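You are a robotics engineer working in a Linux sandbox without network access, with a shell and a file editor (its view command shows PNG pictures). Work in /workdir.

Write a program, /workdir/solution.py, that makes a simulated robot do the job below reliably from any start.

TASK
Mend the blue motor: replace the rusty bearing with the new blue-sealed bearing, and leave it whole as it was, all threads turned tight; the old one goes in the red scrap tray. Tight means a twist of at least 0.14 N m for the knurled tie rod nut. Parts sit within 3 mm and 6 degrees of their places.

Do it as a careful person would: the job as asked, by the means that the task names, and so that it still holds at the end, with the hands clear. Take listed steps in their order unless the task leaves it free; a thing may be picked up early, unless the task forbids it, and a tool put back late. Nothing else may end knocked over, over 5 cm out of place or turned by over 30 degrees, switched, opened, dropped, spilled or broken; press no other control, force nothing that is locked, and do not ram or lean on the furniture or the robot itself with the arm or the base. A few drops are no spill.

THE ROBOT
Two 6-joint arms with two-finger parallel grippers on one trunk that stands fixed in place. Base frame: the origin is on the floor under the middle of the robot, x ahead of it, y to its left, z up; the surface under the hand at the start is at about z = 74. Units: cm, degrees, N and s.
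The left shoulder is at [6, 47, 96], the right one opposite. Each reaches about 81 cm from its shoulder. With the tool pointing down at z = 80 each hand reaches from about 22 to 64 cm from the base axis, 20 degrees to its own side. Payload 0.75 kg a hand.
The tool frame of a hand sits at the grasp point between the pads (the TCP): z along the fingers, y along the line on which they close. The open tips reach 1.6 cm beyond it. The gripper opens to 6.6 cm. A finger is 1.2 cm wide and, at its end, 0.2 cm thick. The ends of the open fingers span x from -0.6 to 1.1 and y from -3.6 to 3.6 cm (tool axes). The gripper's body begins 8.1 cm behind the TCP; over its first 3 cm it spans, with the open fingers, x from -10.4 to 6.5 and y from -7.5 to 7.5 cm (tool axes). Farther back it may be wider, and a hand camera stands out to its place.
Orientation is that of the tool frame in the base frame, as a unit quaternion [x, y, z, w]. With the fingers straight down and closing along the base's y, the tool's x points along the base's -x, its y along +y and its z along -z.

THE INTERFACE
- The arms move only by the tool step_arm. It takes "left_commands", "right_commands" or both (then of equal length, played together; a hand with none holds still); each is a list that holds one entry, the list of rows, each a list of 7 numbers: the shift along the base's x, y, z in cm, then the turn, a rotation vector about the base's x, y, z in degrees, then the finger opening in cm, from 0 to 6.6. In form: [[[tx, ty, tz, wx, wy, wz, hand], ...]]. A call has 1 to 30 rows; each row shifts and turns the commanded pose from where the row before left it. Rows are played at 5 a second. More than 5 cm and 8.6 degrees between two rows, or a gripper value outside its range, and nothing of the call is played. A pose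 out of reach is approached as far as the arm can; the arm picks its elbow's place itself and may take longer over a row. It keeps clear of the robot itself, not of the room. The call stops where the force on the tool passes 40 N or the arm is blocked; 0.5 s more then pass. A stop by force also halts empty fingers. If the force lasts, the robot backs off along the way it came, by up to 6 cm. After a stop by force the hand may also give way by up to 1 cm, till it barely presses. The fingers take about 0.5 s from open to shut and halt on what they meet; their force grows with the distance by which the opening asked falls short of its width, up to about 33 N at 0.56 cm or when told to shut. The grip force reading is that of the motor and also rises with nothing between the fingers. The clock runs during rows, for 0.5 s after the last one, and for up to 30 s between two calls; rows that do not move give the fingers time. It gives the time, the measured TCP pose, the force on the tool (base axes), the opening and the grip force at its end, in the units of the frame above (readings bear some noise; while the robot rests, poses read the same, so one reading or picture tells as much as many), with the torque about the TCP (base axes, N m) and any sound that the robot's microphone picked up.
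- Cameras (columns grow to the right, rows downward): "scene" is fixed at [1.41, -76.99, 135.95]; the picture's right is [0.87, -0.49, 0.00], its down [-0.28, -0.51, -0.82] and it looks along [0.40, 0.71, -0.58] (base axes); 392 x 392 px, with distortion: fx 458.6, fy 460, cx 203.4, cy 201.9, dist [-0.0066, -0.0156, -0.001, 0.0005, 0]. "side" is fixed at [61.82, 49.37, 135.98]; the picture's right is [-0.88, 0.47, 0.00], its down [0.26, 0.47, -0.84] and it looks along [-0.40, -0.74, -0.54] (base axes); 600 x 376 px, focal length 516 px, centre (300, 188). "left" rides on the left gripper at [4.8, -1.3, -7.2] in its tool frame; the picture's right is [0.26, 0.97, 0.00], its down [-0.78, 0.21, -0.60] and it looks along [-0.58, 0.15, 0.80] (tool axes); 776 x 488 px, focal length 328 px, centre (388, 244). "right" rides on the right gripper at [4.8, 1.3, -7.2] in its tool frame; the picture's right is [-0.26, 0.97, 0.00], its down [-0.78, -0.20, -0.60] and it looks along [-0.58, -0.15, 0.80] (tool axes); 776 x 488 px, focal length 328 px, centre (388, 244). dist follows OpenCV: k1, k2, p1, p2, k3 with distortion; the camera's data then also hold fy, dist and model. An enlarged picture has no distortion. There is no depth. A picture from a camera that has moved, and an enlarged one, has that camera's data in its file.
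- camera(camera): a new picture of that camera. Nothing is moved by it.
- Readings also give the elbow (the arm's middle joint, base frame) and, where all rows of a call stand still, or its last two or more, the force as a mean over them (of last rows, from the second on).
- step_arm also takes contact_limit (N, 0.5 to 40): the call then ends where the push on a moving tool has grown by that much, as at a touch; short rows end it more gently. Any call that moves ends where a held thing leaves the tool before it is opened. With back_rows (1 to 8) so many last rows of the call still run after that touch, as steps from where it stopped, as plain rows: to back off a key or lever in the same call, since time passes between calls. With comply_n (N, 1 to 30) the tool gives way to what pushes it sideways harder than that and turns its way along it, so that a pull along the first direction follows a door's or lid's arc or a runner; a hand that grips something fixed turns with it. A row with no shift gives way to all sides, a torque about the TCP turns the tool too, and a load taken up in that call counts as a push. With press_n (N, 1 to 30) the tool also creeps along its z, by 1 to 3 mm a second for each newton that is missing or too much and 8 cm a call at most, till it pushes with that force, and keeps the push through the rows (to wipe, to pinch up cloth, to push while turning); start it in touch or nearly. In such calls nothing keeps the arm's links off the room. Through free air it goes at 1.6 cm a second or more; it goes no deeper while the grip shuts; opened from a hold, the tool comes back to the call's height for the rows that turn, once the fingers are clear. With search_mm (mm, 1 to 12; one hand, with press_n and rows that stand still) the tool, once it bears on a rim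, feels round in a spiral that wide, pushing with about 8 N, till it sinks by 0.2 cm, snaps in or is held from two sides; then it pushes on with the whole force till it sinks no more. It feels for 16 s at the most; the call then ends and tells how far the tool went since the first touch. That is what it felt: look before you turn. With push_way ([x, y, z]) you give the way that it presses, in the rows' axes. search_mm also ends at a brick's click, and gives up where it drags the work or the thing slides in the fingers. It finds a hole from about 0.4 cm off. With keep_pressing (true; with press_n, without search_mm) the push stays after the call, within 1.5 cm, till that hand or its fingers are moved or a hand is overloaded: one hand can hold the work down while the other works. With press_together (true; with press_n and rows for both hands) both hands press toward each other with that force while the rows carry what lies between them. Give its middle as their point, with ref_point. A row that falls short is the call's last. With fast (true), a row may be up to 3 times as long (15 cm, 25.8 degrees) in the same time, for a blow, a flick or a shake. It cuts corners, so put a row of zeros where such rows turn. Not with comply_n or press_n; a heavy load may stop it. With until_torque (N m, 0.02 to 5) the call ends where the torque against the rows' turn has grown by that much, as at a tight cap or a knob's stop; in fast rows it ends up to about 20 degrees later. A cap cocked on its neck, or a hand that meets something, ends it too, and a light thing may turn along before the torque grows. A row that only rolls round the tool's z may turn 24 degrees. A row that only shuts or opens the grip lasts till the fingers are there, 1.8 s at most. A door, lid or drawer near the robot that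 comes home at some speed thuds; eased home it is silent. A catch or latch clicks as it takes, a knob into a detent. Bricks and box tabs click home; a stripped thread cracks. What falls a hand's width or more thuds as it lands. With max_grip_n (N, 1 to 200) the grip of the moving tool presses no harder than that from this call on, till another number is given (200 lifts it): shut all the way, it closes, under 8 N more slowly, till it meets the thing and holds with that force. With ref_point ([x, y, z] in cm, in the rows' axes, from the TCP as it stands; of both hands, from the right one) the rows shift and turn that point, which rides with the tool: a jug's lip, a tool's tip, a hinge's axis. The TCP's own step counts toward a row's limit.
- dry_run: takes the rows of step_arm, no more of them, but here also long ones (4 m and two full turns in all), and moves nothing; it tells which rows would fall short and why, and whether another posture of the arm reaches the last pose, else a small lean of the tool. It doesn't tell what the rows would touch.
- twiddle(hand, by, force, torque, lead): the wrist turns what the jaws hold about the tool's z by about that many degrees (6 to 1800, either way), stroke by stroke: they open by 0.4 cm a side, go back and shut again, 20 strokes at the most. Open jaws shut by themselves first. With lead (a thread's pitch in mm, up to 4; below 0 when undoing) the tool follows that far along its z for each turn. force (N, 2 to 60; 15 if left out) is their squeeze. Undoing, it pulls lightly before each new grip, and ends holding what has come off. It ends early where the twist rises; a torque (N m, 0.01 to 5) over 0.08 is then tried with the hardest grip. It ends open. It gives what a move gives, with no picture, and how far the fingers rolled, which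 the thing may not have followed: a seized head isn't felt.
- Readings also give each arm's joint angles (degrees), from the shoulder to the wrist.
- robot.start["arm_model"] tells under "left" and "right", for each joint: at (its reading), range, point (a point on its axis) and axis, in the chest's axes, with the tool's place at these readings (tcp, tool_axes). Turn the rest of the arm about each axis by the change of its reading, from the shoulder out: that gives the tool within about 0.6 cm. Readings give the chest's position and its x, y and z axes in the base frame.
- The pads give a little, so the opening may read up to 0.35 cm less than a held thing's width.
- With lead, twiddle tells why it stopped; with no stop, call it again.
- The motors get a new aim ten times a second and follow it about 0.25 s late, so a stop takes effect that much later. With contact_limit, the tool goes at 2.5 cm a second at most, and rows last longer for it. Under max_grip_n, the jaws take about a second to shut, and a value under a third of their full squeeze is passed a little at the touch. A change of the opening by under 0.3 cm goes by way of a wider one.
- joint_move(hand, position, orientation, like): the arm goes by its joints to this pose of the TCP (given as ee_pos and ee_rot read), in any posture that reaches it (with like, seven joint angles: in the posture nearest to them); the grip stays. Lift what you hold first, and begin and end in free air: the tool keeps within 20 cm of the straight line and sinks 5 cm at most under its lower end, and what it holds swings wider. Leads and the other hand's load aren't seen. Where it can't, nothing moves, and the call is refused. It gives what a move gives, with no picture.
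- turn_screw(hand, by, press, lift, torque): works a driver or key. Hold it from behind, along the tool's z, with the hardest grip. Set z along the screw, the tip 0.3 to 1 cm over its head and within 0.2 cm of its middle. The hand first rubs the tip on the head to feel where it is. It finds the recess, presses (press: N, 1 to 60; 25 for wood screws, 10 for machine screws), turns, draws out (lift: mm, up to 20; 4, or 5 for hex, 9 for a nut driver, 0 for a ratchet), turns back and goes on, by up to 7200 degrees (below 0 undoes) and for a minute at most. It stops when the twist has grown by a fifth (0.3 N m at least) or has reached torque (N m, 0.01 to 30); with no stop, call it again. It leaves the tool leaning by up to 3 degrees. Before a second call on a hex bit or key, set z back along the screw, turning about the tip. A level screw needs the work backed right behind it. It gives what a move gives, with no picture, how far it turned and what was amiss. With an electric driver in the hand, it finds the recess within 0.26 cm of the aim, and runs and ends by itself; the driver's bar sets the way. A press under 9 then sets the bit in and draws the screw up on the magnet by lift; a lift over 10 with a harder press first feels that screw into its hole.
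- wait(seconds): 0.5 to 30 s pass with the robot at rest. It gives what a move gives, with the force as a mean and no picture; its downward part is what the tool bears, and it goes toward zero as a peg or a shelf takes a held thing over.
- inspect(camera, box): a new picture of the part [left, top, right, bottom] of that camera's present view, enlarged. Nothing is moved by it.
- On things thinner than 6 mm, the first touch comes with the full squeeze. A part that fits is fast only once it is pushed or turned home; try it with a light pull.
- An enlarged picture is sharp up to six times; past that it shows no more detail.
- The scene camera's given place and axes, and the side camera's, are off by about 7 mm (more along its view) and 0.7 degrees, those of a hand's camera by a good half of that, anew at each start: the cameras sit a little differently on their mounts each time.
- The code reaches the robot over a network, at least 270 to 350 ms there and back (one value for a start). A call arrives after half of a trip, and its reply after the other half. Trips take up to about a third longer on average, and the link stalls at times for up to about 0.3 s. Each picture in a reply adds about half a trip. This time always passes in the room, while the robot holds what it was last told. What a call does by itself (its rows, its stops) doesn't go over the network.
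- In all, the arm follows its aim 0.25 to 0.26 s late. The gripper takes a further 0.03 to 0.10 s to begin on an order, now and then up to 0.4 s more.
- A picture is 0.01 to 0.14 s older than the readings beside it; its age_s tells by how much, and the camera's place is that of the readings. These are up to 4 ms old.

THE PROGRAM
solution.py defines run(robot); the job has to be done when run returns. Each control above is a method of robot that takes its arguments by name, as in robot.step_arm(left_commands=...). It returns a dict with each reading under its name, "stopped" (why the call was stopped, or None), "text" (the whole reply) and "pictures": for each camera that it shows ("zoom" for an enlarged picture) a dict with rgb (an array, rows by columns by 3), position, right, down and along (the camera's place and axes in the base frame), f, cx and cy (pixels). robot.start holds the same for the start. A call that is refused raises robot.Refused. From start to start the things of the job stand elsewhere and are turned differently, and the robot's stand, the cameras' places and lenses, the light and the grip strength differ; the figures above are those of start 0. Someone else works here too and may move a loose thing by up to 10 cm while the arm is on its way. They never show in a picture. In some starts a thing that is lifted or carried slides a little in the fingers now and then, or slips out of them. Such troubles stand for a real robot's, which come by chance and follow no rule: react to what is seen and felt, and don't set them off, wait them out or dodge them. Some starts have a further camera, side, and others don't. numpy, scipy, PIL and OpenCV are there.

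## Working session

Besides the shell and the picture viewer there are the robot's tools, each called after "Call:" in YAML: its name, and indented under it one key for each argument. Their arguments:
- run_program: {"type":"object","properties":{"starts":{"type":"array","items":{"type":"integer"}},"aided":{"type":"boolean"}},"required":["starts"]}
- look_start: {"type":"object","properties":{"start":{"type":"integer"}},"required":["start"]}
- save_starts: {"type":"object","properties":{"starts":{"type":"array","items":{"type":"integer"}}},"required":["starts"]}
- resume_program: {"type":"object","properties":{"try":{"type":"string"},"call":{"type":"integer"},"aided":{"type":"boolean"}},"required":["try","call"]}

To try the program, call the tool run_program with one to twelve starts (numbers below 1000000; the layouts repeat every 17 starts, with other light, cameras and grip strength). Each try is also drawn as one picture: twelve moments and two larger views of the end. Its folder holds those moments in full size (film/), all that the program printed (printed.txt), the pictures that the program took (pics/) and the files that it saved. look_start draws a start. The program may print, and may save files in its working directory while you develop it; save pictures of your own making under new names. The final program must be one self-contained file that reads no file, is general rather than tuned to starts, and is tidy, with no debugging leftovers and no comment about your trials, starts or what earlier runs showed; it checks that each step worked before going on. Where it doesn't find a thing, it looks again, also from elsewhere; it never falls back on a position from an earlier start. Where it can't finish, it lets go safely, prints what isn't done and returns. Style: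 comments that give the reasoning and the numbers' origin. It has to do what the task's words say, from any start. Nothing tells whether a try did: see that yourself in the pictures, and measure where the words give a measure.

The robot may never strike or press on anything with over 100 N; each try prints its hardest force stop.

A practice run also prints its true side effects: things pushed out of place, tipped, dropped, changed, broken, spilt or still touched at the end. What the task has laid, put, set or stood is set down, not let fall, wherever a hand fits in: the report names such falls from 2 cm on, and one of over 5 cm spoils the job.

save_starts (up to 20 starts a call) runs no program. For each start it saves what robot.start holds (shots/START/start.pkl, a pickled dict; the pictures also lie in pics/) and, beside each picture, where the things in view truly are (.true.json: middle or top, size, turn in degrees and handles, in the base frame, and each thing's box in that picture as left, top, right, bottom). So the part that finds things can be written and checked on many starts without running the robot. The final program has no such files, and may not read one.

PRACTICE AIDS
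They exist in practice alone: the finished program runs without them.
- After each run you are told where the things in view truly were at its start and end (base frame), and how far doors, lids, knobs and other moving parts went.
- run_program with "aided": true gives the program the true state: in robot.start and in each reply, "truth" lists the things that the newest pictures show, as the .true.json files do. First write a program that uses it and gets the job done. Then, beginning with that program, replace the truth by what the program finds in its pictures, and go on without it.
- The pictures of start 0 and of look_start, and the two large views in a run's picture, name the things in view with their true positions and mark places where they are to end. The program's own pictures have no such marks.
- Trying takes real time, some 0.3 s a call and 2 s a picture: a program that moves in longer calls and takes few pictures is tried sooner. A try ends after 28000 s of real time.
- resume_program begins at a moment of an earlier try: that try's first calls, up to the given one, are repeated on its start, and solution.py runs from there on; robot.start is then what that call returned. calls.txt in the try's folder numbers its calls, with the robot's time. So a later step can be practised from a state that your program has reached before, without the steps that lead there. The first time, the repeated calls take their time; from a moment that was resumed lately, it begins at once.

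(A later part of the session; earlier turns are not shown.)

```bash
cd /workdir && cat src/h_job.py
```

```text
YAWS = np.arange(0.0, 360.0, 15.0)
LEANS = (0.0, 4.0, 8.0, 12.0, 16.0, 20.0, 25.0, 30.0, 36.0, 42.0, -8.0, -16.0)
MOST_LEAN_AT_MOTOR = 25.0
NUT_ROLL, STROKE, NUT_PITCH, NUT_REST = 90.0, 288.0, 0.08, 0.45
TIGHT = 0.14


def opening_for(shape):
    return shape.width + 1.2


def pecks(shape):
    """Small shifts and turns round a seat, the nearest first."""
    shifts = [np.zeros(3), *circle(shape.play, 0.0, 4), *circle(1.2 * shape.play, 0.0, 4) @ turn(UP * 45.0),
              *circle(2.2 * shape.play, 0.0, 7)]
    spins = [0.0, 0.0, 2.0, -2.0, 0.0] if shape is SHIELD else [0.0]
    return [(shift, spins[k % len(spins)]) for k, shift in enumerate(shifts)]


class Job:
    def __init__(self, robot):
        self.robot, self.bench = robot, Bench()
        self.hands = [Hand(robot, "left"), Hand(robot, "right")]
        self.tray, self.new = Part(TRAY), Part(NEW_BEARING)
        self.bench.parts += [self.tray, self.new]
        self.worker = None

    # ---- moving about

    def rest(self, hand):
        if hand.resting:
            return
        tool = hand.upright(hand.chain.shoulder * [0.0, 0.75, 0.0] + [28.0, 0.0, 104.0])
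        if self.bench.motor:
            self.travel(hand, tool)
        hand.jump(tool.place, tool.rot)
        hand.resting = True

    def travel(self, hand, tool, opening=None, within=None):
        """Up as far as need be, across, and down to a pose, with the other hand out of the way."""
        hanging, radius = 1.9, 5.0
        if hand.part:
            hull = hand.part.hull(pose=hand.tool @ hand.grasp.inverse())
            hanging, radius = max(hanging, hand.place[2] - hull[:, 2].min()), max(radius, hand.part.shape.radius + 1.0)
        height = self.bench.clear_height(hand.place, tool.place, hanging, radius, [hand.part])
        if hand.place[2] < height - 0.4:
            hand.go(hand.tool.shifted(UP * (height - hand.place[2])), pace=2.0)
        roll = hand.roll(tool) - hand.roll(hand.tool)
        if abs(roll) > 100.0 and not hand.grip(hand.opening, 0, roll):
            raise Trouble(f"the {hand.side} arm was stopped: {hand.stopped}")
        if tool.place[2] < height - 0.4:
            hand.go(tool.shifted(UP * (height - tool.place[2])), opening=opening)
        hand.go(tool, opening=opening, within=within)

    def use(self, hand):
        for other in self.hands:
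            if other is not hand:
                self.rest(other)
        return hand

    def nearest_hand(self, place):
        return min(self.hands, key=lambda hand: hand.distance(place) - (hand is self.worker) * 2.0)

    # ---- planning

    def effort(self, hand, part, tool, on_motor, without=()):
        """What speaks against holding a part with the tool in this pose; infinite where it can't be done."""
        bench, shape = self.bench, part.shape
        top = bench.motor.place[2] + SHAFT_TOP + 2.0 + shape.tip + 1.6
        roll = hand.roll(tool)
        if on_motor and shape is NUT:
            return abs(roll - NUT_ROLL) / 30.0 + 10.0 * tool.rot[2, 2] + 10.0
        if max(hand.stretch(tool), hand.stretch(tool.shifted(UP * (top - tool.place[2])))) > EASY_REACH:
            return np.inf
        if abs(roll) > 140.0 or hand.distance(tool.place) < 20.0:
            return np.inf
        gap = bench.gap(hand.corners(tool, opening_for(shape)), bench.bodies([part, *without], not on_motor))
        return np.inf if gap < -0.5 else (roll / 90.0) ** 2 + 2.0 * max(0.0, 2.0 - gap) ** 2

    def plan(self, hand, part, goal=None, to_motor=False):
        """The best grasp (effort, hand, grasp) that also lets the hand put the part at a goal."""
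        shape, best = part.shape, (np.inf, hand, None)
        for lean in LEANS:
            if (part.on_motor or to_motor) and abs(lean) > (0.0 if shape is NUT else MOST_LEAN_AT_MOTOR):
                continue
            grasps = [shape.grasp(yaw, lean) for yaw in YAWS]
            efforts = abs(lean) / 5.0 + np.array([self.effort(hand, part, part.pose @ grasp, part.on_motor)
                                                  for grasp in grasps])
            if goal and efforts.min() < best[0]:
                there = np.array([self.effort(hand, part, goal @ grasp, to_motor, [self.tray]) for grasp in grasps])
                efforts += np.min([np.roll(there, -int(spin / 15.0)) + extra
                                   for spin, extra in self.spins(shape, to_motor)], axis=0)
            if efforts.min() < best[0]:
                best = (efforts.min(), hand, grasps[np.argmin(efforts)])
        return best

    @staticmethod
    def spins(shape, on_motor):
        """The turns that a part may be put down with, each with what speaks against it."""
        if on_motor and shape.period:
            return [(spin, 6.0 * (spin != 0)) for spin in np.arange(0.0, 360.0, shape.period)]
        return [(spin, 0.0) for spin in YAWS]

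    def best_turn(self, hand, goal, on_motor, without=()):
        """The goal of the held part, turned as suits the hand best, and the effort of it."""
        return min(((self.effort(hand, hand.part, goal.spun(spin) @ hand.grasp, on_motor, without) + extra,
                     goal.spun(spin)) for spin, extra in self.spins(hand.part.shape, on_motor)), key=lambda pair: pair[0])

    def free_spot(self, hand, taker):
        """A bare place on the table for the held part, from which the taker can fetch it."""
        bench, part = self.bench, hand.part
        room = max(part.shape.radius, 4.5) + 2.5
        other = self.hands[hand is self.hands[0]]

        def drawback(place):
            crowding = sum(max(0.0, room + radius - norm((place - foot)[:2])) for foot, radius, _ in bench.bodies([part]))
            crowding += max(0.0, 18.0 - norm(place - bench.motor.place)) + max(0.0, 24.0 - place[0])
            far = sum(max(0.0, each.distance(place) - 52.0) for each in (hand, taker))
            near = max(0.0, 28.0 - hand.distance(place))
            in_the_way = max(0.0, 72.0 - other.distance(place)) * (taker is hand)
            return norm(place - bench.motor.place) + 6.0 * crowding + 1.5 * (far + near) + in_the_way

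        best = (np.inf, None)
        for place in sorted(grid(bench.motor.place, [32, 36, 0], 2.0), key=drawback)[:200]:
            if drawback(place) > best[0]:
                break
            if bench.bare(place, part.shape.radius + 1.5):
                effort, goal = self.best_turn(hand, Pose(place), False)
                if effort + drawback(place) < best[0]:
                    best = (effort + drawback(place), goal)
        if not best[1]:
            raise Trouble(f"there is no room for the {part.shape.name}")
        return best[1]

    # ---- looking

    def fixed_views(self):
        return [View(self.robot.camera(camera=name)["pictures"][name])
                for name in ("scene", "side") if name in self.robot.start["pictures"]]

    def overviews(self, hand, place):
        """Pictures all round, from high over a place or as near it as the hand gets."""
        outward = (place - hand.chain.shoulder) * [1.0, 1.0, 0.0]
        place = place * [1.0, 1.0, 0.0] - outward * max(0.0, 1.0 - 50.0 / norm(outward)) + UP * 103.0
        for roll in (0.0, 120.0, -120.0):
            self.travel(self.use(hand), hand.upright(place, roll), opening=6.6)
            yield hand.view()

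    def examine(self, hand, part, reach, spin_doubt=180.0):
        """Measure a resting part within reach of where it is thought to be, and level the hand by it."""
        shape, view = part.shape, hand.view(part.hull(reach))
        shaft = [(0.6, 0.0, self.bench.motor.place[2] + SHAFT_TOP - part.pose.place[2])]
        solids = shaft if part.on_motor and shape in (SHIELD, OLD_BEARING, NEW_BEARING) else []
        found = spot([view], shape, grid(part.pose.place, [reach, reach, 0.0], scan_step(shape)))
        doubt = 0.3 if part.on_motor and shape.radius < 2.0 else hand.slant_doubt
        pose = max((fit_shape(view, shape, Pose(place, part.pose.rot), doubt, spin_doubt, solids)
                    for place in (part.pose.place, found.place)), key=lambda pose: pose.quality)
        if pose.quality < SEEN or pose.tilt() > 2.0 * hand.slant_doubt + 1.0:
            return False
        part.pose = hand.level(pose)
        return True

    def sighting(self, part, views):
        """Where a part that lies on the table shows in these pictures."""
        shape = part.shape
        places = grid(self.bench.motor.place, [32.0, 42.0, 0.0], scan_step(shape))
        places = places[places[:, 0] > PLATFORM_EDGE]
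        for place in part.not_at:
            places = places[np.linalg.norm((places - place)[:, :2], axis=1) > shape.radius / 2 + 1.0]
        pose = spot([self.bench.mask(view, [part]) for view in views], shape, places)
        return pose if pose.quality > 0.5 else None

    def search(self, part):
        """Look for a part round where it was last, then from other places."""
        motor = self.bench.motor.place
        places = [part.pose.place] if part.pose else []
        part.pose, part.on_motor = None, False
        for place in places + [motor + shift for shift in ((0, 16, 0), (0, -16, 0), (14, 0, 0), (-12, 0, 0))]:
            for view in self.overviews(self.nearest_hand(place), place):
                part.pose = self.sighting(part, [view])
                if part.pose:
                    return
        raise Trouble(f"the {part.shape.name} is nowhere to be seen")

    def survey(self):
        """Find the motor, the leaflet, the tray and the new bearing. Gives the cowl."""
        bench = self.bench
        for hand in self.hands:
            self.rest(hand)
            if hand.camera.quality < 0.8:
                picture = self.robot.camera(camera=hand.side)["pictures"][hand.side]
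                hand.camera = max(hand.camera, find_camera(picture, hand.stated_camera, hand.width),
                                  key=lambda pose: pose.quality)
        fixed = self.fixed_views()
        views = fixed + [View(picture) for picture in self.robot.start["pictures"].values()]
        bench.motor = spot(views, MOTOR, grid(np.array([42.0, 0.0, TABLE]), [22.0, 40.0, 0.0], 1.0))
        hand = self.worker = min(self.hands, key=lambda hand: hand.distance(bench.motor.place + [0.0, 4.0, 0.0]))
        cowl = self.add(COWL, bench.motor.shifted(UP * 9.6))
        for shift in (np.zeros(3), *circle(7.0, 0.0, 4)):
            cowl.pose = bench.motor.shifted(shift + UP * 9.6)
            self.travel(hand, cowl.pose @ self.plan(hand, cowl)[2] @ Pose([2.0, 0.0, -10.0]))
            if self.examine(hand, cowl, 9.0):
                break
        else:
            raise Trouble("the motor is nowhere to be seen")
        bench.motor = Pose(cowl.pose.place - UP * 9.6)
        bench.views = fixed + list(self.overviews(hand, bench.motor.place))
        leaflet = spot(bench.views, LEAFLET, grid(bench.motor.place + [26.0, 0.0, 0.0], [18.0, 45.0, 0.0], 1.2))
        bench.leaflet = leaflet if leaflet.quality > 0.5 else None
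        for part in (self.tray, self.new):
            part.pose = self.sighting(part, bench.views)
            if not part.pose:
                self.search(part)
        return cowl

    def add(self, shape, pose):
        part = Part(shape, pose, on_motor=True)
        self.bench.parts.append(part)
        return part

    # ---- taking and putting

    def approach(self, hand, part, grasp):
        """Bring the open fingers round a part. False if it isn't where it was thought to be."""
        shape, planned = part.shape, part.pose
        opening, hover = opening_for(shape), shape.height - shape.tip + 0.9
        self.travel(self.use(hand), planned @ grasp @ Pose([0.0, 0.0, -5.0 - shape.radius / 2]), opening)
        if not self.examine(hand, part, 1.5 if part.on_motor else 4.0):
            part.not_at.append(planned.place)
            self.search(part)
            return False
        if norm(part.pose.place - planned.place) > 2.5 or abs(heading(planned.rot.T @ part.pose.rot[:, 0])) > 25.0:
            return False
        hand.go((part.pose @ grasp).shifted(UP * hover), within=0.2)
        seen = part.pose
        if not self.examine(hand, part, 0.8, 8.0) or norm(part.pose.place - seen.place) > 0.6:
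            return False
        if part.on_motor and not part.seat:
            part.seat, part.hand, part.slant = part.pose, hand, hand.slant
        part.not_at = []
        hand.go(part.pose @ grasp, within=0.15, pace=1.0)
        return True

    def close(self, hand, part, grasp):
        hand.grip(0.0, 4)
        if abs(hand.width - part.shape.width) > 0.3:
            raise Trouble(f"the fingers shut to {hand.width:.1f} cm, not on the {part.shape.name}")
        hand.part, hand.grasp = part, grasp

    def fetch(self, part, hands, goal=None, to_motor=False):
        """Take hold of a part with one of these hands so that it can put it at a goal, if need be by way of the table."""
        for _ in range(10):
            takers = [part.hand or self.worker] if part.on_motor else self.hands
            plans = [self.plan(hand, part, goal, to_motor) for hand in takers if hand in hands]
            effort, hand, grasp = min(plans + [(np.inf, None, None)], key=lambda plan: plan[0])
            direct = effort < np.inf
            if not direct:
                effort, hand, grasp = min((self.plan(hand, part) for hand in takers), key=lambda plan: plan[0])
            if effort == np.inf:
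                raise Trouble(f"no hand gets at the {part.shape.name}")
            if not self.approach(hand, part, grasp):
                continue
            if part.on_motor and part.shape is NUT:
                self.unscrew(hand, part)
            else:
                self.close(hand, part, grasp)
            self.lift(hand)
            if direct:
                return hand
            self.set_down(hand, self.free_spot(hand, min(hands, key=lambda hand: hand.distance(goal.place))))
        raise Trouble(f"the {part.shape.name} could not be taken")

    def lift(self, hand):
        part = hand.part
        rise = part.shape.entry + 0.8 if part.on_motor else 1.5
        hand.go((part.pose @ hand.grasp).shifted(UP * rise), pace=0.7)
        if abs(hand.width - part.shape.width) > 0.3 or hand.place[2] < (part.pose @ hand.grasp).place[2] + rise - 0.6:
            raise Trouble(f"the {part.shape.name} didn't come along")
        part.on_motor = False

    def sink(self, hand, tool, lowest, step):
        """Lower the tool in steps toward a height over this pose till something holds it up. Gives its height."""
        height = hand.place[2] - tool.place[2]
        for aim in np.linspace(height, lowest, int(np.ceil((height - lowest) / step)) + 1)[1:]:
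            hand.go(tool.shifted(UP * aim), pace=0.5, rest=0)
            height = hand.place[2] - tool.place[2]
            if height > aim + 0.3:
                break
        return height

    def release(self, hand, pose):
        part = hand.part
        hand.grip(opening_for(part.shape))
        part.pose, hand.part = pose, None
        hand.go(hand.tool.shifted(UP * (part.shape.height - part.shape.tip + 1.2)), pace=1.2)

    def set_down(self, hand, goal):
        tool = goal @ hand.grasp
        self.travel(hand, tool.shifted(UP * 1.3), within=0.3)
        self.release(hand, goal.shifted(UP * self.sink(hand, tool, -1.3, 0.45)))

    def measure_hold(self, hand):
        """See how the part sits in the fingers; it may have slid down or swung about the pads."""
        part, held = hand.part, hand.grasp.inverse()
        view = hand.view(part.hull(0.6, hand.tool @ held))
        best = Pose(held.place, quality=0.0)
        for swing in (0.0, 5.0, -5.0, 11.0, -11.0, 18.0, -18.0, 27.0, -27.0):
            for slide in (0.0, 0.4, 0.8):
                pivot = Pose([part.shape.bite, 0.0, 1.1])
                guess = hand.tool @ pivot @ Pose([0.0, 0.0, slide], turn([0.0, swing, 0.0])) @ pivot.inverse() @ held
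                best = max(best, fit_shape(view, part.shape, guess, 3.0, 10.0), key=lambda pose: pose.quality)
                if best.quality > 0.62:
                    break
            if best.quality > 0.62:
                break
        if best.quality < SEEN:
            raise Trouble(f"the {part.shape.name} isn't seen in the fingers")
        hand.grasp = best.inverse() @ hand.tool
        return best

    def park(self, part):
        """Take a part off the motor and set it on the table."""
        hand = self.fetch(part, [part.hand or self.worker])
        self.set_down(hand, self.free_spot(hand, hand))

    def scrap(self, part):
        """Set a part down in the middle of the tray."""
        tray = self.tray
        hand = self.fetch(part, self.hands, tray.pose.shifted(UP * 0.4))
        for _ in range(4):
            goal = self.best_turn(hand, tray.pose.shifted(UP * 0.4), False, [tray])[1]
            self.travel(hand, goal @ hand.grasp @ Pose([-2.0, 0.0, -12.0]))
            planned = tray.pose.place
            seen = spot([hand.view()], TRAY, grid(planned, [14.0, 14.0, 0.0], 0.4))
            if seen.quality > 0.35:
                tray.pose = seen
            if seen.quality > 0.5 and norm(seen.place - planned) < 3.0:
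                break
        else:
            raise Trouble("the scrap tray isn't where it was")
        self.set_down(hand, self.best_turn(hand, tray.pose.shifted(UP * 0.4), False, [tray])[1])

    def insert(self, hand):
        """Lower the held part onto its seat, feeling round for the way in where it stands on something."""
        part, shape = hand.part, hand.part.shape
        hand.slant = part.slant
        goal = self.best_turn(hand, part.seat, True)[1]
        rest = NUT_REST if shape is NUT else 0.0
        self.travel(hand, (goal @ hand.grasp).shifted(UP * (shape.entry + 0.7)))
        for shift, spin in pecks(shape):
            self.measure_hold(hand)
            tool = goal.shifted(shift).spun(spin) @ hand.grasp
            hand.go(tool.shifted(UP * (hand.place[2] - tool.place[2])), within=0.4 * shape.play)
            height = self.sink(hand, tool, rest - 0.3, 0.35 if shape is NUT else 0.5)
            if shape.clicks and height < 1.0:
                for push in (10.0, 18.0):
                    hand.go(tool.shifted(-0.1 * UP), push=-push * UP, rest=2)
                    if "click" in hand.heard:
                        break
            pose = self.measure_hold(hand)
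            if pose.place[2] - goal.place[2] < rest + 0.3 and pose.tilt() < 5.0:
                return pose
            hand.go(hand.tool.shifted(UP * 1.2), pace=0.6)
        raise Trouble(f"the {shape.name} doesn't go on")

    def fit(self, part):
        hand = self.fetch(part, [part.hand], part.seat, True)
        pose = self.insert(hand)
        part.on_motor = True
        if part.shape is NUT:
            self.screw_on(hand, part)
            pose = part.seat
        self.release(hand, pose)
        if not self.examine(hand, part, 0.8, 8.0):
            raise Trouble(f"the {part.shape.name} isn't seen on the motor")
        miss = part.seat.inverse() @ part.pose
        if norm(miss.place[:2]) > 0.3 or abs(miss.place[2]) > 0.25:
            raise Trouble(f"the {part.shape.name} is {norm(miss.place):.2f} cm off its seat")

    # ---- nuts

    def regrip(self, hand, nut, height, roll):
        """Open, roll to where the next stroke begins and centre the fingers on the nut."""
        if not hand.grip(opening_for(NUT) - 0.1, 2, roll - hand.roll(hand.tool)):
            raise Trouble(f"the {hand.side} hand met something at the nut: {hand.stopped}")
        place = nut.seat.place + UP * height
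        hand.go(Pose(place) @ NUT.grasp(hand.azimuth(place) + roll, 0.0), within=0.15)

    def unscrew(self, hand, nut):
        """Stroke after stroke, till a light pull lifts the nut."""
        for stroke in range(16):
            self.regrip(hand, nut, min(NUT_REST, NUT_PITCH * stroke * STROKE / 360.0), -STROKE / 2)
            if not hand.grip(0.0, 4, STROKE) or abs(hand.width - NUT.width) > 0.3:
                raise Trouble("the fingers lost the nut")
            if stroke >= 4:
                before = hand.tool
                hand.go(before.shifted(UP * 0.9), pace=0.45)
                if hand.place[2] > before.place[2] + 0.5 and abs(hand.width - NUT.width) < 0.3:
                    hand.part, hand.grasp = nut, nut.seat.shifted(UP * NUT_REST).inverse() @ before
                    nut.pose = nut.seat.shifted(UP * NUT_REST)
                    return
        raise Trouble("the nut doesn't come off")

    def screw_on(self, hand, nut):
        for stroke in range(16):
            if stroke:
                self.regrip(hand, nut, max(0.0, NUT_REST - NUT_PITCH * stroke * STROKE / 360.0), STROKE / 2)
            roll = -STROKE / 2 - hand.roll(hand.tool)
            options = {} if stroke else {"push": -6.0 * UP}
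            if not hand.grip(0.0, 4 if stroke else 0, roll, until_torque=0.12, **options):
                break
        else:
            raise Trouble("the nut turns on and on")
        for _ in range(2):
            self.regrip(hand, nut, 0.0, NUT_ROLL)
            hand.grip(0.0, 5)
            place, rot = hand.aim
            for angle in np.arange(2.0, 16.1, 2.0):
                hand.play([(place, turn(rot[:, 2] * angle) @ rot, 0.0)] * 4)

    # ---- the job

    def work(self):
        bench = self.bench
        cowl = self.survey()
        self.park(cowl)
        bench.motor = Pose(cowl.seat.place - UP * 9.6)
        fan = self.add(FAN, bench.motor.shifted(UP * 12.9))
        self.park(fan)
        shield = self.add(SHIELD, bench.motor.shifted(UP * 10.0))
        nuts = []
        self.look_at_shield(self.worker, shield)
        for x in (-4.5, 4.5):
            nuts.append(self.add(NUT, shield.pose @ Pose([x, 0.0, 0.6])))
        nuts.sort(key=lambda nut: self.worker.distance(nut.pose.place))
        for nut in nuts:
            nut.hand = self.nearest_hand(nut.pose.place)
            if nut.hand is not self.worker:
                self.look_at_shield(nut.hand, shield)
            self.park(nut)
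        self.park(shield)
        old = self.add(OLD_BEARING, shield.seat.shifted(UP * 0.4))
        self.scrap(old)
        self.new.seat, self.new.hand, self.new.slant = old.seat, old.hand, old.slant
        for part in (self.new, shield, *reversed(nuts), fan, cowl):
            self.fit(part)
        for hand in self.hands:
            self.rest(hand)

    def look_at_shield(self, hand, shield):
        for _ in range(3):
            self.travel(self.use(hand), shield.pose @ self.plan(hand, shield)[2] @ Pose([0.0, 0.0, -8.0]), 6.6)
            if self.examine(hand, shield, 2.5):
                return
        raise Trouble("the end shield isn't seen")


def run(robot):
    Job(robot).work()
```

```bash
cd /workdir && cat dev/hook.py dev/build.py dev/lib.py dev/pfit.py dev/mont.py
```

```text
# dev only: logs what the program does beside the truth
import pickle,traceback,builtins,time,functools
np.set_printoptions(suppress=True,precision=2,linewidth=220)
def _log(*a):
    with open('log.txt','a') as f: builtins.print(*a,file=f)
class _Spy:
    def __init__(s,r): s._r=r;s.start=r.start;s.Refused=r.Refused;s.n=0;s.truth=r.start.get('truth');s.clock=0;s.pics=[];s.calls=[];s.fits=[]
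    def __getattr__(s,name):
        f=getattr(s._r,name)
        def g(**k):
            r=f(**k);s.n+=1;s.truth=r.get('truth');s.clock=r.get('clock',s.clock)
            if name in('camera','inspect'):
                for c,p in r['pictures'].items():
                    q=dict(p);q['rgb']=cv2.imencode('.jpg',np.asarray(p['rgb'])[...,::-1],[cv2.IMWRITE_JPEG_QUALITY,97,cv2.IMWRITE_JPEG_SAMPLING_FACTOR,cv2.IMWRITE_JPEG_SAMPLING_FACTOR_444])[1];s.pics.append(dict(n=s.n,cam=k.get('camera'),pic=q,truth=s.truth))
                line=f"{s.n} {name} {k} pic{len(s.pics)-1}"
            else:
                side=k.get('hand') or ('left' if 'left_commands' in k else 'right')
                rows=k.get(side+'_commands',[[]])[0];d=np.sum(rows,0)[:6].round(2).tolist() if rows else ''
                o={a:b for a,b in k.items() if 'commands' not in a and a not in('hand','position','orientation')}
                ex=[l for l in r['text'].split('\n') if l and not l.startswith(('left','right','chest','clock','stopped','stops so','truth'))]
                line=f"{s.n} {side[0]} t{r.get('clock')} n{len(rows)} {d} {round(rows[-1][6],2) if rows else name} {o or ''} -> {r.get(side+'_ee_pos')} F{r.get(side+'_mean force',r.get(side+'_force'))} Tz{r.get(side+'_ft_torque',[0,0,0])[2]} w{r.get(side+'_gripper_width')} g{r.get(side+'_gripper_force')} {r.get('stopped') or ''} {ex or ''} {_tr(s,_cur[0]) if _cur[0] else ''}"
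                s.calls.append(dict(n=s.n,name=name,k=k,r={a:b for a,b in r.items() if a not in('pictures','text')}))
                if r.get('stopped') or ex: _log('      !',s.n,(r.get('stopped') or '')[:110],ex)
            _log('        ',line) if 0 else open('spy.txt','a').write(line+'\n')
            return r
        return g
_NAMES={'cowl':'cowl','fan':'cream fan','nut':'nut','end shield':'shield','rusty bearing':'rusty','new bearing':'sealed','scrap tray':'scrap tray'}
_cur=[None];_S=[None];_depth=[0]
def _truth(s,part):
    T=[t for t in (s.truth or []) if _NAMES[part.shape.name] in t['name'] and 'centre' in t]
    if not T:return None
    ref=part.pose.place if part.pose else np.zeros(3)
    for h in _S[1].hands if len(_S)>1 else []:
        if h.part is part: ref=h.place
    return min(T,key=lambda t:norm(np.array(t['centre'])-ref))
def _tr(s,part):
    t=_truth(s,part)
    return f"T{t['centre']} y{t['yaw']} t{t['tilt']}" if t else 'T-'
def _fmt(x):
    if isinstance(x,Pose):return f"{x.place} y{heading(x.rot[:,0]):.1f} t{x.tilt():.1f} q{x.quality:.2f}"
    if isinstance(x,Part):return x.shape.name
    if isinstance(x,Hand):return x.side
    if isinstance(x,(list,tuple)):return '['+','.join(map(_fmt,x))+']'
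    if isinstance(x,float):return '%.2f'%x
    if isinstance(x,View):return 'view'
    return str(x)
def _wrap(name,before):
    if not hasattr(Job,name):return
    f=getattr(Job,name)
    def g(self,*a,**k):
        s=_S[0];part=next((x for x in a if isinstance(x,Part)),None) or next((x.part for x in a if isinstance(x,Hand)),None)
        hand=next((x for x in a if isinstance(x,Hand)),None)
        if part:_cur[0]=part
        ind='  '*_depth[0]
        if before:_log(f"{ind}[{s.n} t{s.clock:.0f}] {name} {_fmt(a)}")
        _depth[0]+=1;g0=hand.grasp if hand else None
        try:r=f(self,*a,**k)
        finally:_depth[0]-=1
        ex=''
        if name=='examine':ex=f"{_fmt(part.pose) if r else ''} slant{turn_vector(hand.slant)} {_tr(s,part)} pic{len(s.pics)-1} fits{[round(float(x['pose'].quality),2) for x in s.fits if x['pic']==len(s.pics)-1]}"
        if name=='measure_hold' and hand.grasp:d=hand.grasp.inverse();ex=f"inhand{d.place} turn{turn_vector(d.rot@g0.rot)} {_tr(s,part)} pic{len(s.pics)-1}"
        if name in('sink','release'):ex=f"F{hand.force.round(0)} {_tr(s,part)}"
        if name=='survey':ex=f"leaflet {_fmt(self.bench.leaflet)} tray {_fmt(self.tray.pose)} {_tr(s,self.tray)} new {_fmt(self.new.pose)} cams {[(h.camera.place-h.stated_camera.place,round(h.camera.quality,2)) for h in self.hands]}"
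        if name=='approach' and r:ex=f"roll {hand.roll(hand.tool):.0f} lean {180-hand.tool.tilt():.1f} stretch {hand.stretch(hand.tool):.1f} miss {hand.place-(part.pose@a[2]).place}"
        if not before or ex:_log(f"{ind}[{s.n} t{s.clock:.0f}] {name} {_fmt(part) if part else ''} -> {_fmt(r)} {ex}")
        return r
    setattr(Job,name,g)
for _n in('park','fit','scrap','search','unscrew','screw_on','insert','set_down','survey','tighten','recover','upend'):_wrap(_n,True)
for _n in('examine','measure_hold','sink','release','sighting','approach','twist'):_wrap(_n,False)
_fit0=fit_shape
def fit_shape(view,shape,guess,*a,**k):
    p=_fit0(view,shape,guess,*a,**k);s=_S[0];J=_S[1] if len(_S)>1 else None
    cam=s.pics[-1]['cam'];h=[h for h in J.hands if h.side==cam]
    if h:s.fits.append(dict(pic=len(s.pics)-1,shape=shape.name,guess=guess,pose=p,args=a,camera=Pose(view.place,view.axes.T),tool=h[0].tool,slant=h[0].slant,width=h[0].width,held=h[0].part is not None))
    return p
_init0=Job.__init__
def _init(self,*a):_S.append(self);_init0(self,*a)
Job.__init__=_init
_run0=run
def run(robot):
    s=_S[0]=_Spy(robot);t=time.process_time()
    try:_run0(s)
    except BaseException:_log(traceback.format_exc());builtins.print('CRASH',traceback.format_exc()[-300:])
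    finally:
        _log('END t',s.clock,'calls',s.n,'pics',len(s.pics),'cpu %.0f'%(time.process_time()-t))
        P=lambda p:(p.place,p.rot,p.quality)
        pickle.dump(dict(pics=s.pics,calls=s.calls,fits=[{k:P(v) if isinstance(v,Pose) else v for k,v in f.items()} for f in s.fits]),open('spy.pkl','wb'))
import glob,sys,ast
code='\n\n'.join(open(f).read().rstrip('\n')+'\n' for f in sorted(glob.glob('/workdir/src/[a-z]_*.py')))
if 'clean' not in sys.argv: code+="\n\nexec(compile(open('/workdir/dev/hook.py').read(),'hook','exec'))\n"
ast.parse(code);open('/workdir/solution.py','w').write(code);print(len(code.split('\n')),'lines')
import sys,pickle,glob
sys.path.insert(0,'/workdir/dev')
for _f in sorted(glob.glob('/workdir/src/[a-h]_*.py')): exec(compile(open(_f).read(),_f,'exec'))
from mont import mont
np.set_printoptions(suppress=True,precision=2,linewidth=200)
def oldpics(run):
    L=pickle.load(open(glob.glob(f'/workdir/runs/{run:03d}_start2/log.pkl')[0],'rb'))
    if run==3: return [dict(pic=r['pictures']['left'],cam='left',truth=None) for r in L]
    return [l for l in L if 'pic' in l]
def bgr(v,g=.75): return (255*np.clip(v.rgb[...,::-1]/255,0,1)**g).astype(np.uint8).copy()
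CAM0=np.array([4.84,-1.32,-7.26])
_st=pickle.load(open('/workdir/shots/2/start.pkl','rb'));_v=View(_st['pictures']['left']);_R=Rotation.from_quat(_st['left_ee_rot']).as_matrix()
CP=_R.T@(_v.place-_st['left_ee_pos']);CA=_v.axes@_R
E2=turn([2,-1.5,-.9]).T
def view2(l,off=(.1,.59,-.37),E=E2):
    v=View(l['pic']);R=Rotation.from_matrix(v.axes.T@CA).as_matrix();t=v.place-R@CP
    v.place=t+E@R@(CP+off);v.axes=v.axes@E.T;v.tcp=t;v.tool=E@R
    w=l['last']['left_gripper_width'] if 'last' in l else 6.6
    m=np.ones(v.open.shape,np.uint8)
    for sg in(-1,1):
        P=np.array([[x,sg*(w/2+y),z] for x,y,z in[(.9,-.03,1.66),(-.17,-.03,1.66),(.9,.28,1.66),(-.17,.28,1.66),(1.9,.3,-3),(-1.75,.3,-3),(1.9,2.3,-3),(-1.75,2.3,-3)]])
        cv2.fillConvexPoly(m,cv2.convexHull(v.project(finger_corners(w,sg)@v.tool.T+t).astype(np.int32)),0)
    v.open=m.astype(np.float32);return v
def overlay(v,edges,solids,pose,crop=True,size=620):
    im=bgr(v);_,u,n,_=edges_in_view(v,edges,solids,pose)
    allu=v.project(pose.at(edges[:,:3]));c=(allu.min(0)+allu.max(0))/2;h=(allu.max(0)-allu.min(0)).max()*.56
    k=size/2/h;M=np.array([[k,0,size/2-k*c[0]+k*.5-.5],[0,k,size/2-k*c[1]+k*.5-.5]])
    im=cv2.warpAffine(im,M,(size,size),flags=cv2.INTER_CUBIC)
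    for p in u:cv2.circle(im,tuple(int(round(x*8)) for x in((p-c)*k+size/2-.5)),8,(0,0,255),-1,cv2.LINE_AA,3)
    return im
OFF=np.array([.15,0,-.15])
# generic fit of model parameters + poses over many views
def pfit(model,x0,views,poses,solids,sig=.12,tilt=.5,yaw=3,prior=.3,reaches=(.15,.12,.1,.08,.06,.05),groups=None,quiet=False):
    x=np.array(x0,float);home=poses;poses=list(poses);K=len(x);prior=np.broadcast_to(prior,K)
    for it,reach in enumerate(reaches):
        N=K+6*len(views);H=np.zeros((N,N));g_=np.zeros(N);parts=model(x);E=np.vstack(parts);lab=np.concatenate([[i]*len(p) for i,p in enumerate(parts)])
        D=[(np.vstack(model(x+1e-3*np.eye(K)[k]))[:,:3]-E[:,:3])/1e-3 for k in range(K)];stats=np.zeros((len(parts),4))
        for i,v in enumerate(views):
            if it==0:poses[i]=fit_edges(v,E,solids,poses[i],tilt)
            p=poses[i];sc=v.f/((p.at(E[:,:3].mean(0))-v.place)@v.axes[2])
            P,u,n,C=edges_in_view(v,E,solids,p)
            E2_=E.copy();E2_[:,9]=np.arange(len(E));idx=edges_in_view(v,E2_,solids,p)[3][:,0].astype(int)
            if len(idx)>10:
                d,s=find_edges(v.blurred(.8 if sc<50 else 1.3),u,n,C,max(2,reach*sc))
                g=np.c_[n,-np.sum(n*(u-v.centre),1)/v.f]@v.axes*(v.f/((P-v.place)@v.axes[2]))[:,None]
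                J=np.c_[np.array([np.sum(g*(Dk[idx]@p.rot.T),1) for Dk in D]).T,g,np.radians(np.cross(P-p.place,g))]
                ns=max(.5,.012*sc);w=np.clip(s/5,0,1)/(1+(d/max(ns,reach*sc*.3))**2)**2/ns**2*.16
                ii=np.r_[:K,K+6*i:K+6*i+6];H[np.ix_(ii,ii)]+=J.T@(J*w[:,None]);g_[ii]+=J.T@(w*d)
                for k in range(len(parts)):
                    m=lab[idx]==k;ok=(np.abs(d[m])<1.6*ns)&(s[m]>2);stats[k]+=[m.sum(),ok.sum(),np.clip(s[m],0,50).sum(),0]
            w=1/np.array([sig,sig,sig,tilt,tilt,yaw])**2;ii=np.arange(K+6*i,K+6*i+6);H[ii,ii]+=w
            g_[ii]-=w*np.r_[p.place-home[i].place,turn_vector(p.rot@home[i].rot.T)]
        H[np.arange(K),np.arange(K)]+=1/prior**2;g_[:K]-=(x-x0)/prior**2
        y=np.linalg.solve(H,g_);x=x+y[:K]
        for i,p in enumerate(poses):z=y[K+6*i:K+6*i+6];poses[i]=Pose(p.place+z[:3],turn(z[3:])@p.rot)
    print('  x',np.round(x,3).tolist());print('  sd',np.round(np.sqrt(np.diag(np.linalg.inv(H))[:K]),3).tolist())
    print('  parts',[(int(s[0]),round(s[1]/max(s[0],1),2),round(s[2]/max(s[0],1),1)) for s in stats.tolist()])
    if not quiet:
        for p,h in zip(poses,home):print('  pose',p.place-h.place,turn_vector(p.rot@h.rot.T))
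    return x,np.vstack(model(x)),poses
import cv2, numpy as np, sys
def mont(ims,out,cols=2,scale=1.0,labels=None):
    ims=[cv2.imread(i) if isinstance(i,str) else i for i in ims]
    h=max(i.shape[0] for i in ims);w=max(i.shape[1] for i in ims)
    rows=(len(ims)+cols-1)//cols
    o=np.zeros((h*rows,w*cols,3),np.uint8)
    for k,i in enumerate(ims):
        y,x=k//cols*h,k%cols*w
        o[y:y+i.shape[0],x:x+i.shape[1]]=i
        if labels: cv2.putText(o,str(labels[k]),(x+4,y+int(16/scale)),0,0.5/scale,(0,255,255),max(1,int(1/scale)))
    if scale!=1:o=cv2.resize(o,None,fx=scale,fy=scale,interpolation=cv2.INTER_AREA)
    cv2.imwrite(out,o)
if __name__=='__main__':
    fs=sys.argv[4:]
    mont(fs,sys.argv[1],int(sys.argv[2]),float(sys.argv[3]),[f.split('/')[-1][:-4] for f in fs])
```

```bash
cd /workdir && cat src/a_head.py src/b_arm.py src/c_view.py
```

```text
import re
from copy import copy
from dataclasses import dataclass

import cv2
import numpy as np
from scipy.spatial.transform import Rotation

UP = np.array([0.0, 0.0, 1.0])
DOWN = np.diag([-1.0, 1.0, -1.0])   # tool pointing down, closing along the base's y


class Trouble(Exception):
    """A step did not work."""


def turn(vector):
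    """Rotation matrix of a rotation vector in degrees."""
    return cv2.Rodrigues(np.radians(np.asarray(vector, float)))[0]


def turn_vector(matrix):
    return Rotation.from_matrix(matrix).as_rotvec(degrees=True)


def norm(vector):
    return float(np.linalg.norm(vector))


def wrap(angle, period=360.0):
    return (angle + period / 2) % period - period / 2


def heading(vector):
    return float(np.degrees(np.arctan2(vector[1], vector[0])))
class Chain:
    """Kinematics of one arm, from the robot's own arm model."""

    def __init__(self, start, side):
        model = start["arm_model"][side]
        chest = np.array(start["chest position"], float)
        self.home = np.array(model["at"], float)[JOINTS]
        self.points = np.array(model["point"], float)[JOINTS] + chest
        axes = np.array(model["axis"], float)[JOINTS]
        self.axes = axes / np.linalg.norm(axes, axis=1)[:, None]
        self.tcp = np.array(model["tcp"], float) + chest
        self.tool = Rotation.from_matrix(np.array(model["tool_axes"], float).T).as_matrix()
        self.shoulder = self.points[1]

    def forward(self, q):
        """Place, orientation and Jacobian (cm and degrees per degree) of the tool."""
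        rot, shift, axes, points = np.eye(3), np.zeros(3), [], []
        for axis, point, angle in zip(self.axes, self.points, q - self.home):
            axes.append(rot @ axis)
            points.append(rot @ point + shift)
            step = turn(axis * angle)
            shift = shift + rot @ (point - step @ point)
            rot = rot @ step
        place, axes = rot @ self.tcp + shift, np.array(axes)
        levers = np.cross(axes, place - np.array(points)).T
        return place, rot @ self.tool, np.vstack([np.radians(levers), axes.T])

    def inverse(self, place, rot, q):
        q = np.array(q, float)
        for _ in range(40):
            now, now_rot, jacobian = self.forward(q)
            miss = np.r_[place - now, turn_vector(rot @ now_rot.T)]
            if np.abs(miss).max() < 1e-3:
                break
            step = np.linalg.solve(jacobian.T @ jacobian + 1e-5 * np.eye(6), jacobian.T @ miss)
            q += step * min(1.0, 12.0 / np.abs(step).max())
            q[2] = max(q[2], STRAIGHTEST_ELBOW)
        return q


JOINTS = [0, 1, 3, 4, 5, 6]   # the third of the seven readings is no joint of this arm
STRAIGHTEST_ELBOW = 6.0
SAG = np.array([0.0, 2.4, 1.3, 0.0, 4.0, 0.0])
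FRICTION = np.array([0.13, 0.10, 0.42, 0.17, 0.15, 0.15])
FRICTION_BY_LEVER = np.array([0.0, 1.45, 0.0, 0.0, 0.0, 0.0])
GIVE = np.degrees(1.0 / np.array([65.0, 400.0, 300.0, 15.0, 55.0, 15.0]))
WORTH_MOVING = np.array([0.05, 0.06, 0.08, 0.15, 0.12, 0.25])
LEARNING = np.array([0.3, 0.6, 0.6, 0.3, 0.3, 0.2])


class Arm:
    """One arm: moves that make up for the sag and the friction of its joints."""

    def __init__(self, robot, side):
        self.robot, self.side = robot, side
        self.chain = Chain(robot.start, side)
        self.lag = {-1: np.zeros(6), 1: np.zeros(6)}
        self.read(robot.start)
        self.aim = (self.place, self.rot)
        self.opening = 6.6

    def read(self, reply):
        value = lambda name: np.array(reply[f"{self.side}_{name}"], float)
        self.reply = reply
        self.place = value("ee_pos")
        self.rot = Rotation.from_quat(value("ee_rot")).as_matrix()
        self.q = self.chain.inverse(self.place, self.rot, value("joint angles")[JOINTS])
        self.width = float(value("gripper_width"))
        self.force = value("mean force" if f"{self.side}_mean force" in reply else "force")
        self.torque = value("ft_torque")
        self.stopped = reply.get("stopped")
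        self.heard = " ".join(line for line in reply.get("text", "").split("\n") if line.startswith("heard"))

    def jump(self, place, rot):
        reply = self.robot.joint_move(hand=self.side, position=[float(v) for v in place],
                                      orientation=[float(v) for v in Rotation.from_matrix(rot).as_quat()])
        self.read(reply)
        self.aim = (self.place, self.rot) if self.stopped else (np.array(place, float), rot)

    def play(self, poses, **options):
        """Command these (place, orientation, opening) in turn. False if the robot stopped."""
        rows, aims = [], [self.aim]
        for place, rot, opening in poses:
            old_place, old_rot = aims[-1]
            shift, spin = place - old_place, turn_vector(rot @ old_rot.T)
            pure_roll = norm(shift) < 1e-6 and norm(np.cross(spin, old_rot[:, 2])) < 1e-3
            parts = int(max(1, np.ceil(norm(shift) / 4.8), np.ceil(norm(spin) / (24.01 if pure_roll else 8.4))))
            for k in range(1, parts + 1):
                rows.append([float(v) for v in (*(shift / parts), *(spin / parts), opening)])
                aims.append((old_place + shift * k / parts, turn(spin * k / parts) @ old_rot))
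        for first in range(0, len(rows), 30):
            batch = rows[first:first + 30]
            self.read(self.robot.step_arm(**{f"{self.side}_commands": [batch]}, **options))
            self.aim, self.opening = aims[first + len(batch)], batch[-1][6]
            if self.stopped:
                self.aim = self.aim_after_stop(aims[first:first + len(batch) + 1])
                return False
        return True

    def aim_after_stop(self, aims):
        row = re.search(r"row (\d+)", self.stopped)
        if "row's line" not in self.stopped or not row:
            return self.place, self.rot
        row = min(int(row.group(1)), len(aims) - 1)
        (old_place, _), (place, rot) = aims[row - 1], aims[row]
        way = (place - old_place) / max(norm(place - old_place), 1e-9)
        return place + way * ((self.place - place) @ way), rot

    def lead(self, q, way, push=None):
        """How far the joints' aims must lie beyond q for them to get there, moving that way."""
        levers = np.degrees(self.chain.forward(q)[2][:3]) / 100.0
        friction = FRICTION + FRICTION_BY_LEVER * np.abs(levers[2])
        learnt = (self.lag[1] * (1 + way) + self.lag[-1] * (1 - way)) / 2
        lead = SAG * levers[2] + friction * way + learnt
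        return lead if push is None else lead + GIVE * (levers.T @ push)

    def aim_for(self, q, way=np.zeros(6), push=None):
        return self.chain.forward(q + self.lead(q, way, push))[:2]

    def glide(self, place, rot=None, pace=2.5, push=None, opening=None, rest=1, learn=False, **options):
        """One straight move, of at most pace cm a row, that ends gently."""
        place = np.array(place, float)
        rot = self.rot if rot is None else rot
        opening = self.opening if opening is None else opening
        origin, origin_rot, origin_q = self.place, self.rot, self.q
        spin = turn_vector(rot @ origin_rot.T)
        count = int(max(1, np.ceil(norm(place - origin) / pace), np.ceil(norm(spin) / 7.5)))
        shares = np.cumsum([0.5] + [1.0] * (count - 1) + [0.3, 0.2] if count > 1 else [0.6, 0.4]) / count
        shares /= shares[-1]
        poses, q, passed, way = [], origin_q, origin_q, np.zeros(6)
        for share in shares:
            q = self.chain.inverse(origin + share * (place - origin), turn(share * spin) @ origin_rot, q)
            moving = np.abs(q - passed) > WORTH_MOVING
            way, passed = np.where(moving, np.sign(q - passed), way), np.where(moving, q, passed)
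            poses.append((*self.aim_for(q, way, push), opening))
        done = self.play(poses + poses[-1:] * rest, **options)
        if done and learn:
            for sign in (-1, 1):
                self.lag[sign] = np.clip(self.lag[sign] + LEARNING * (q - self.q) * (way == sign), -0.6, 0.6)
        return done

    def move(self, place, rot, within=None, **options):
        """A move through free air, corrected until the tool lies within so many cm of the place."""
        for _ in range(4 if within else 1):
            if not self.glide(place, rot, learn=bool(within), **options):
                raise Trouble(f"the {self.side} arm was stopped: {self.stopped}")
            miss = norm((self.place - place) * [1.0, 1.0, 0.6])
            if not within or miss < within and norm(turn_vector(rot @ self.rot.T)) < 0.8:
                return
            if miss > 1.0:
                raise Trouble(f"the {self.side} arm stays {miss:.1f} cm off its aim")

    def grip(self, opening, rows=3, roll=0.0, push=None, **options):
        """Open or shut the fingers, then roll anticlockwise (seen from above) about the tool's axis."""
        place, rot = self.aim_for(self.q, push=push)
        count = int(np.ceil(abs(roll) / 24.0))
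        poses = [(place, rot, self.opening)] + [(place, rot, opening)] * rows
        poses += [(place, turn(-rot[:, 2] * roll * k / count) @ rot, opening) for k in range(1, count + 1)]
        return self.play(poses, **options)
class Pose:
    """A frame: for a part, the middle of its foot with z along its axis."""

    def __init__(self, place, rot=np.eye(3), quality=1.0):
        self.place, self.rot, self.quality = np.array(place, float), rot, quality

    def at(self, points):
        return np.asarray(points, float) @ self.rot.T + self.place

    def __matmul__(self, inner):
        return Pose(self.at(inner.place), self.rot @ inner.rot, inner.quality)

    def inverse(self):
        return Pose(-self.place @ self.rot, self.rot.T)

    def shifted(self, shift):
        return Pose(self.place + shift, self.rot, self.quality)

    def spun(self, angle):
        return Pose(self.place, self.rot @ turn(UP * angle), self.quality)

    def tilt(self):
        return float(np.degrees(np.arccos(np.clip(self.rot[2, 2], -1.0, 1.0))))

    def levelling(self):
        """The least turn that stands this frame upright."""
        axis = np.cross(self.rot[:, 2], UP)
        return turn(axis / max(norm(axis), 1e-9) * self.tilt())


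def camera_pose(picture):
    axes = np.array([picture["right"], picture["down"], picture["along"]], float)
    return Pose(picture["position"], Rotation.from_matrix(axes.T).as_matrix())


class View:
    """A picture with its camera. The fixed cameras' distortion is about a pixel and is left out."""

    def __init__(self, picture, camera=None):
        camera = camera or camera_pose(picture)
        self.rgb = np.asarray(picture["rgb"], np.float32)
        self.place, self.axes = camera.place, camera.rot.T
        self.f, self.centre = float(picture["f"]), np.array([picture["cx"], picture["cy"]], float)
        self.open = np.ones(self.rgb.shape[:2], np.float32)
        self.blurs = {}

    def project(self, points):
        local = (points - self.place) @ self.axes.T
        return self.centre + self.f * local[..., :2] / np.maximum(local[..., 2:], 0.5)

    def blurred(self, sigma):
        if sigma not in self.blurs:
            self.blurs[sigma] = cv2.GaussianBlur(self.rgb, (0, 0), sigma)
        return self.blurs[sigma]

    def cover(self, corners):
        """Leave out what a convex body hides."""
        hull = cv2.convexHull(self.project(corners).astype(np.int32))
        cv2.fillConvexPoly(self.open, hull, 0.0)

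    def shows(self, pixels):
        return sample(self.open, pixels, 0.0) > 0.99

    def tone(self, weights):
        """A mix of the colours' logarithms: its steps don't depend on brightness or colour cast."""
        if "log" not in self.blurs:
            self.blurs["log"] = np.log(self.blurred(0.8) + 12.0)
        return np.where(self.open > 0, self.blurs["log"] @ np.asarray(weights, np.float32), np.float32("nan"))


def sample(image, pixels, outside=None):
    """Values of an image between its pixels."""
    flat = pixels.reshape(-1, 2) - 0.5
    grid = np.zeros((-(-len(flat) // 512) * 512, 2), np.float32)
    grid[:len(flat)] = np.clip(flat, -9.0, 2000.0)
    border = cv2.BORDER_REPLICATE if outside is None else cv2.BORDER_CONSTANT
    values = cv2.remap(image, grid.reshape(-1, 512, 2), None, cv2.INTER_LINEAR,
                       borderMode=border, borderValue=outside or 0.0)
    return values.reshape(len(grid), -1)[:len(flat)].reshape(pixels.shape[:-1] + image.shape[2:])


def grid(middle, reaches, step):
    """Points round a middle, as far as the reaches along x, y and z."""
    counts = np.ceil(np.asarray(reaches) / step)
    axes = [np.arange(-count, count + 1) for count in counts]
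    return middle + np.stack(np.meshgrid(*axes, indexing="ij"), -1).reshape(-1, 3) * step


def scan(views, weights, inner, outer, places):
    """For each place, how clearly the tone drops from an outline's inner points to its outer ones."""
    score = np.zeros(len(places))
    for view in views:
        tone = view.tone(weights)
        for pair in zip(inner, outer):
            high, low = (sample(tone, view.project(places + point), np.nan) for point in pair)
            step = np.nan_to_num(high - low)
            score += np.clip(step, -1.0, 1.0) + 0.05 * np.clip(step, 0.0, 2.0)
    return score / len(inner)


def find_edges(image, pixels, normals, contrasts, reach):
    """Offset and strength of the best edge along each normal."""
    steps = np.arange(-reach - 1.5, reach + 1.51, 0.5)
    profile = sample(image, pixels[:, None] + normals[:, None] * steps[:, None])
    slope, steps = profile[:, 2:] - profile[:, :-2], steps[1:-1]
    strength = np.where(contrasts.any(1)[:, None], np.einsum("nsc,nc->ns", slope, contrasts),
                        np.linalg.norm(slope, axis=2))
    peaks = (strength[:, 1:-1] >= strength[:, :-2]) & (strength[:, 1:-1] >= strength[:, 2:])
    best = np.argmax(strength[:, 1:-1] * peaks * np.exp(-0.5 * (steps[1:-1] / (0.7 * reach)) ** 2), axis=1)
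    rows = np.arange(len(best))
    before, peak, after = (strength[rows, best + k] for k in range(3))
    fine = np.clip(0.25 * (before - after) / np.minimum(before - 2 * peak + after, -1e-6), -0.5, 0.5)
    return steps[best + 1] + fine, peak * peaks[rows, best]
```

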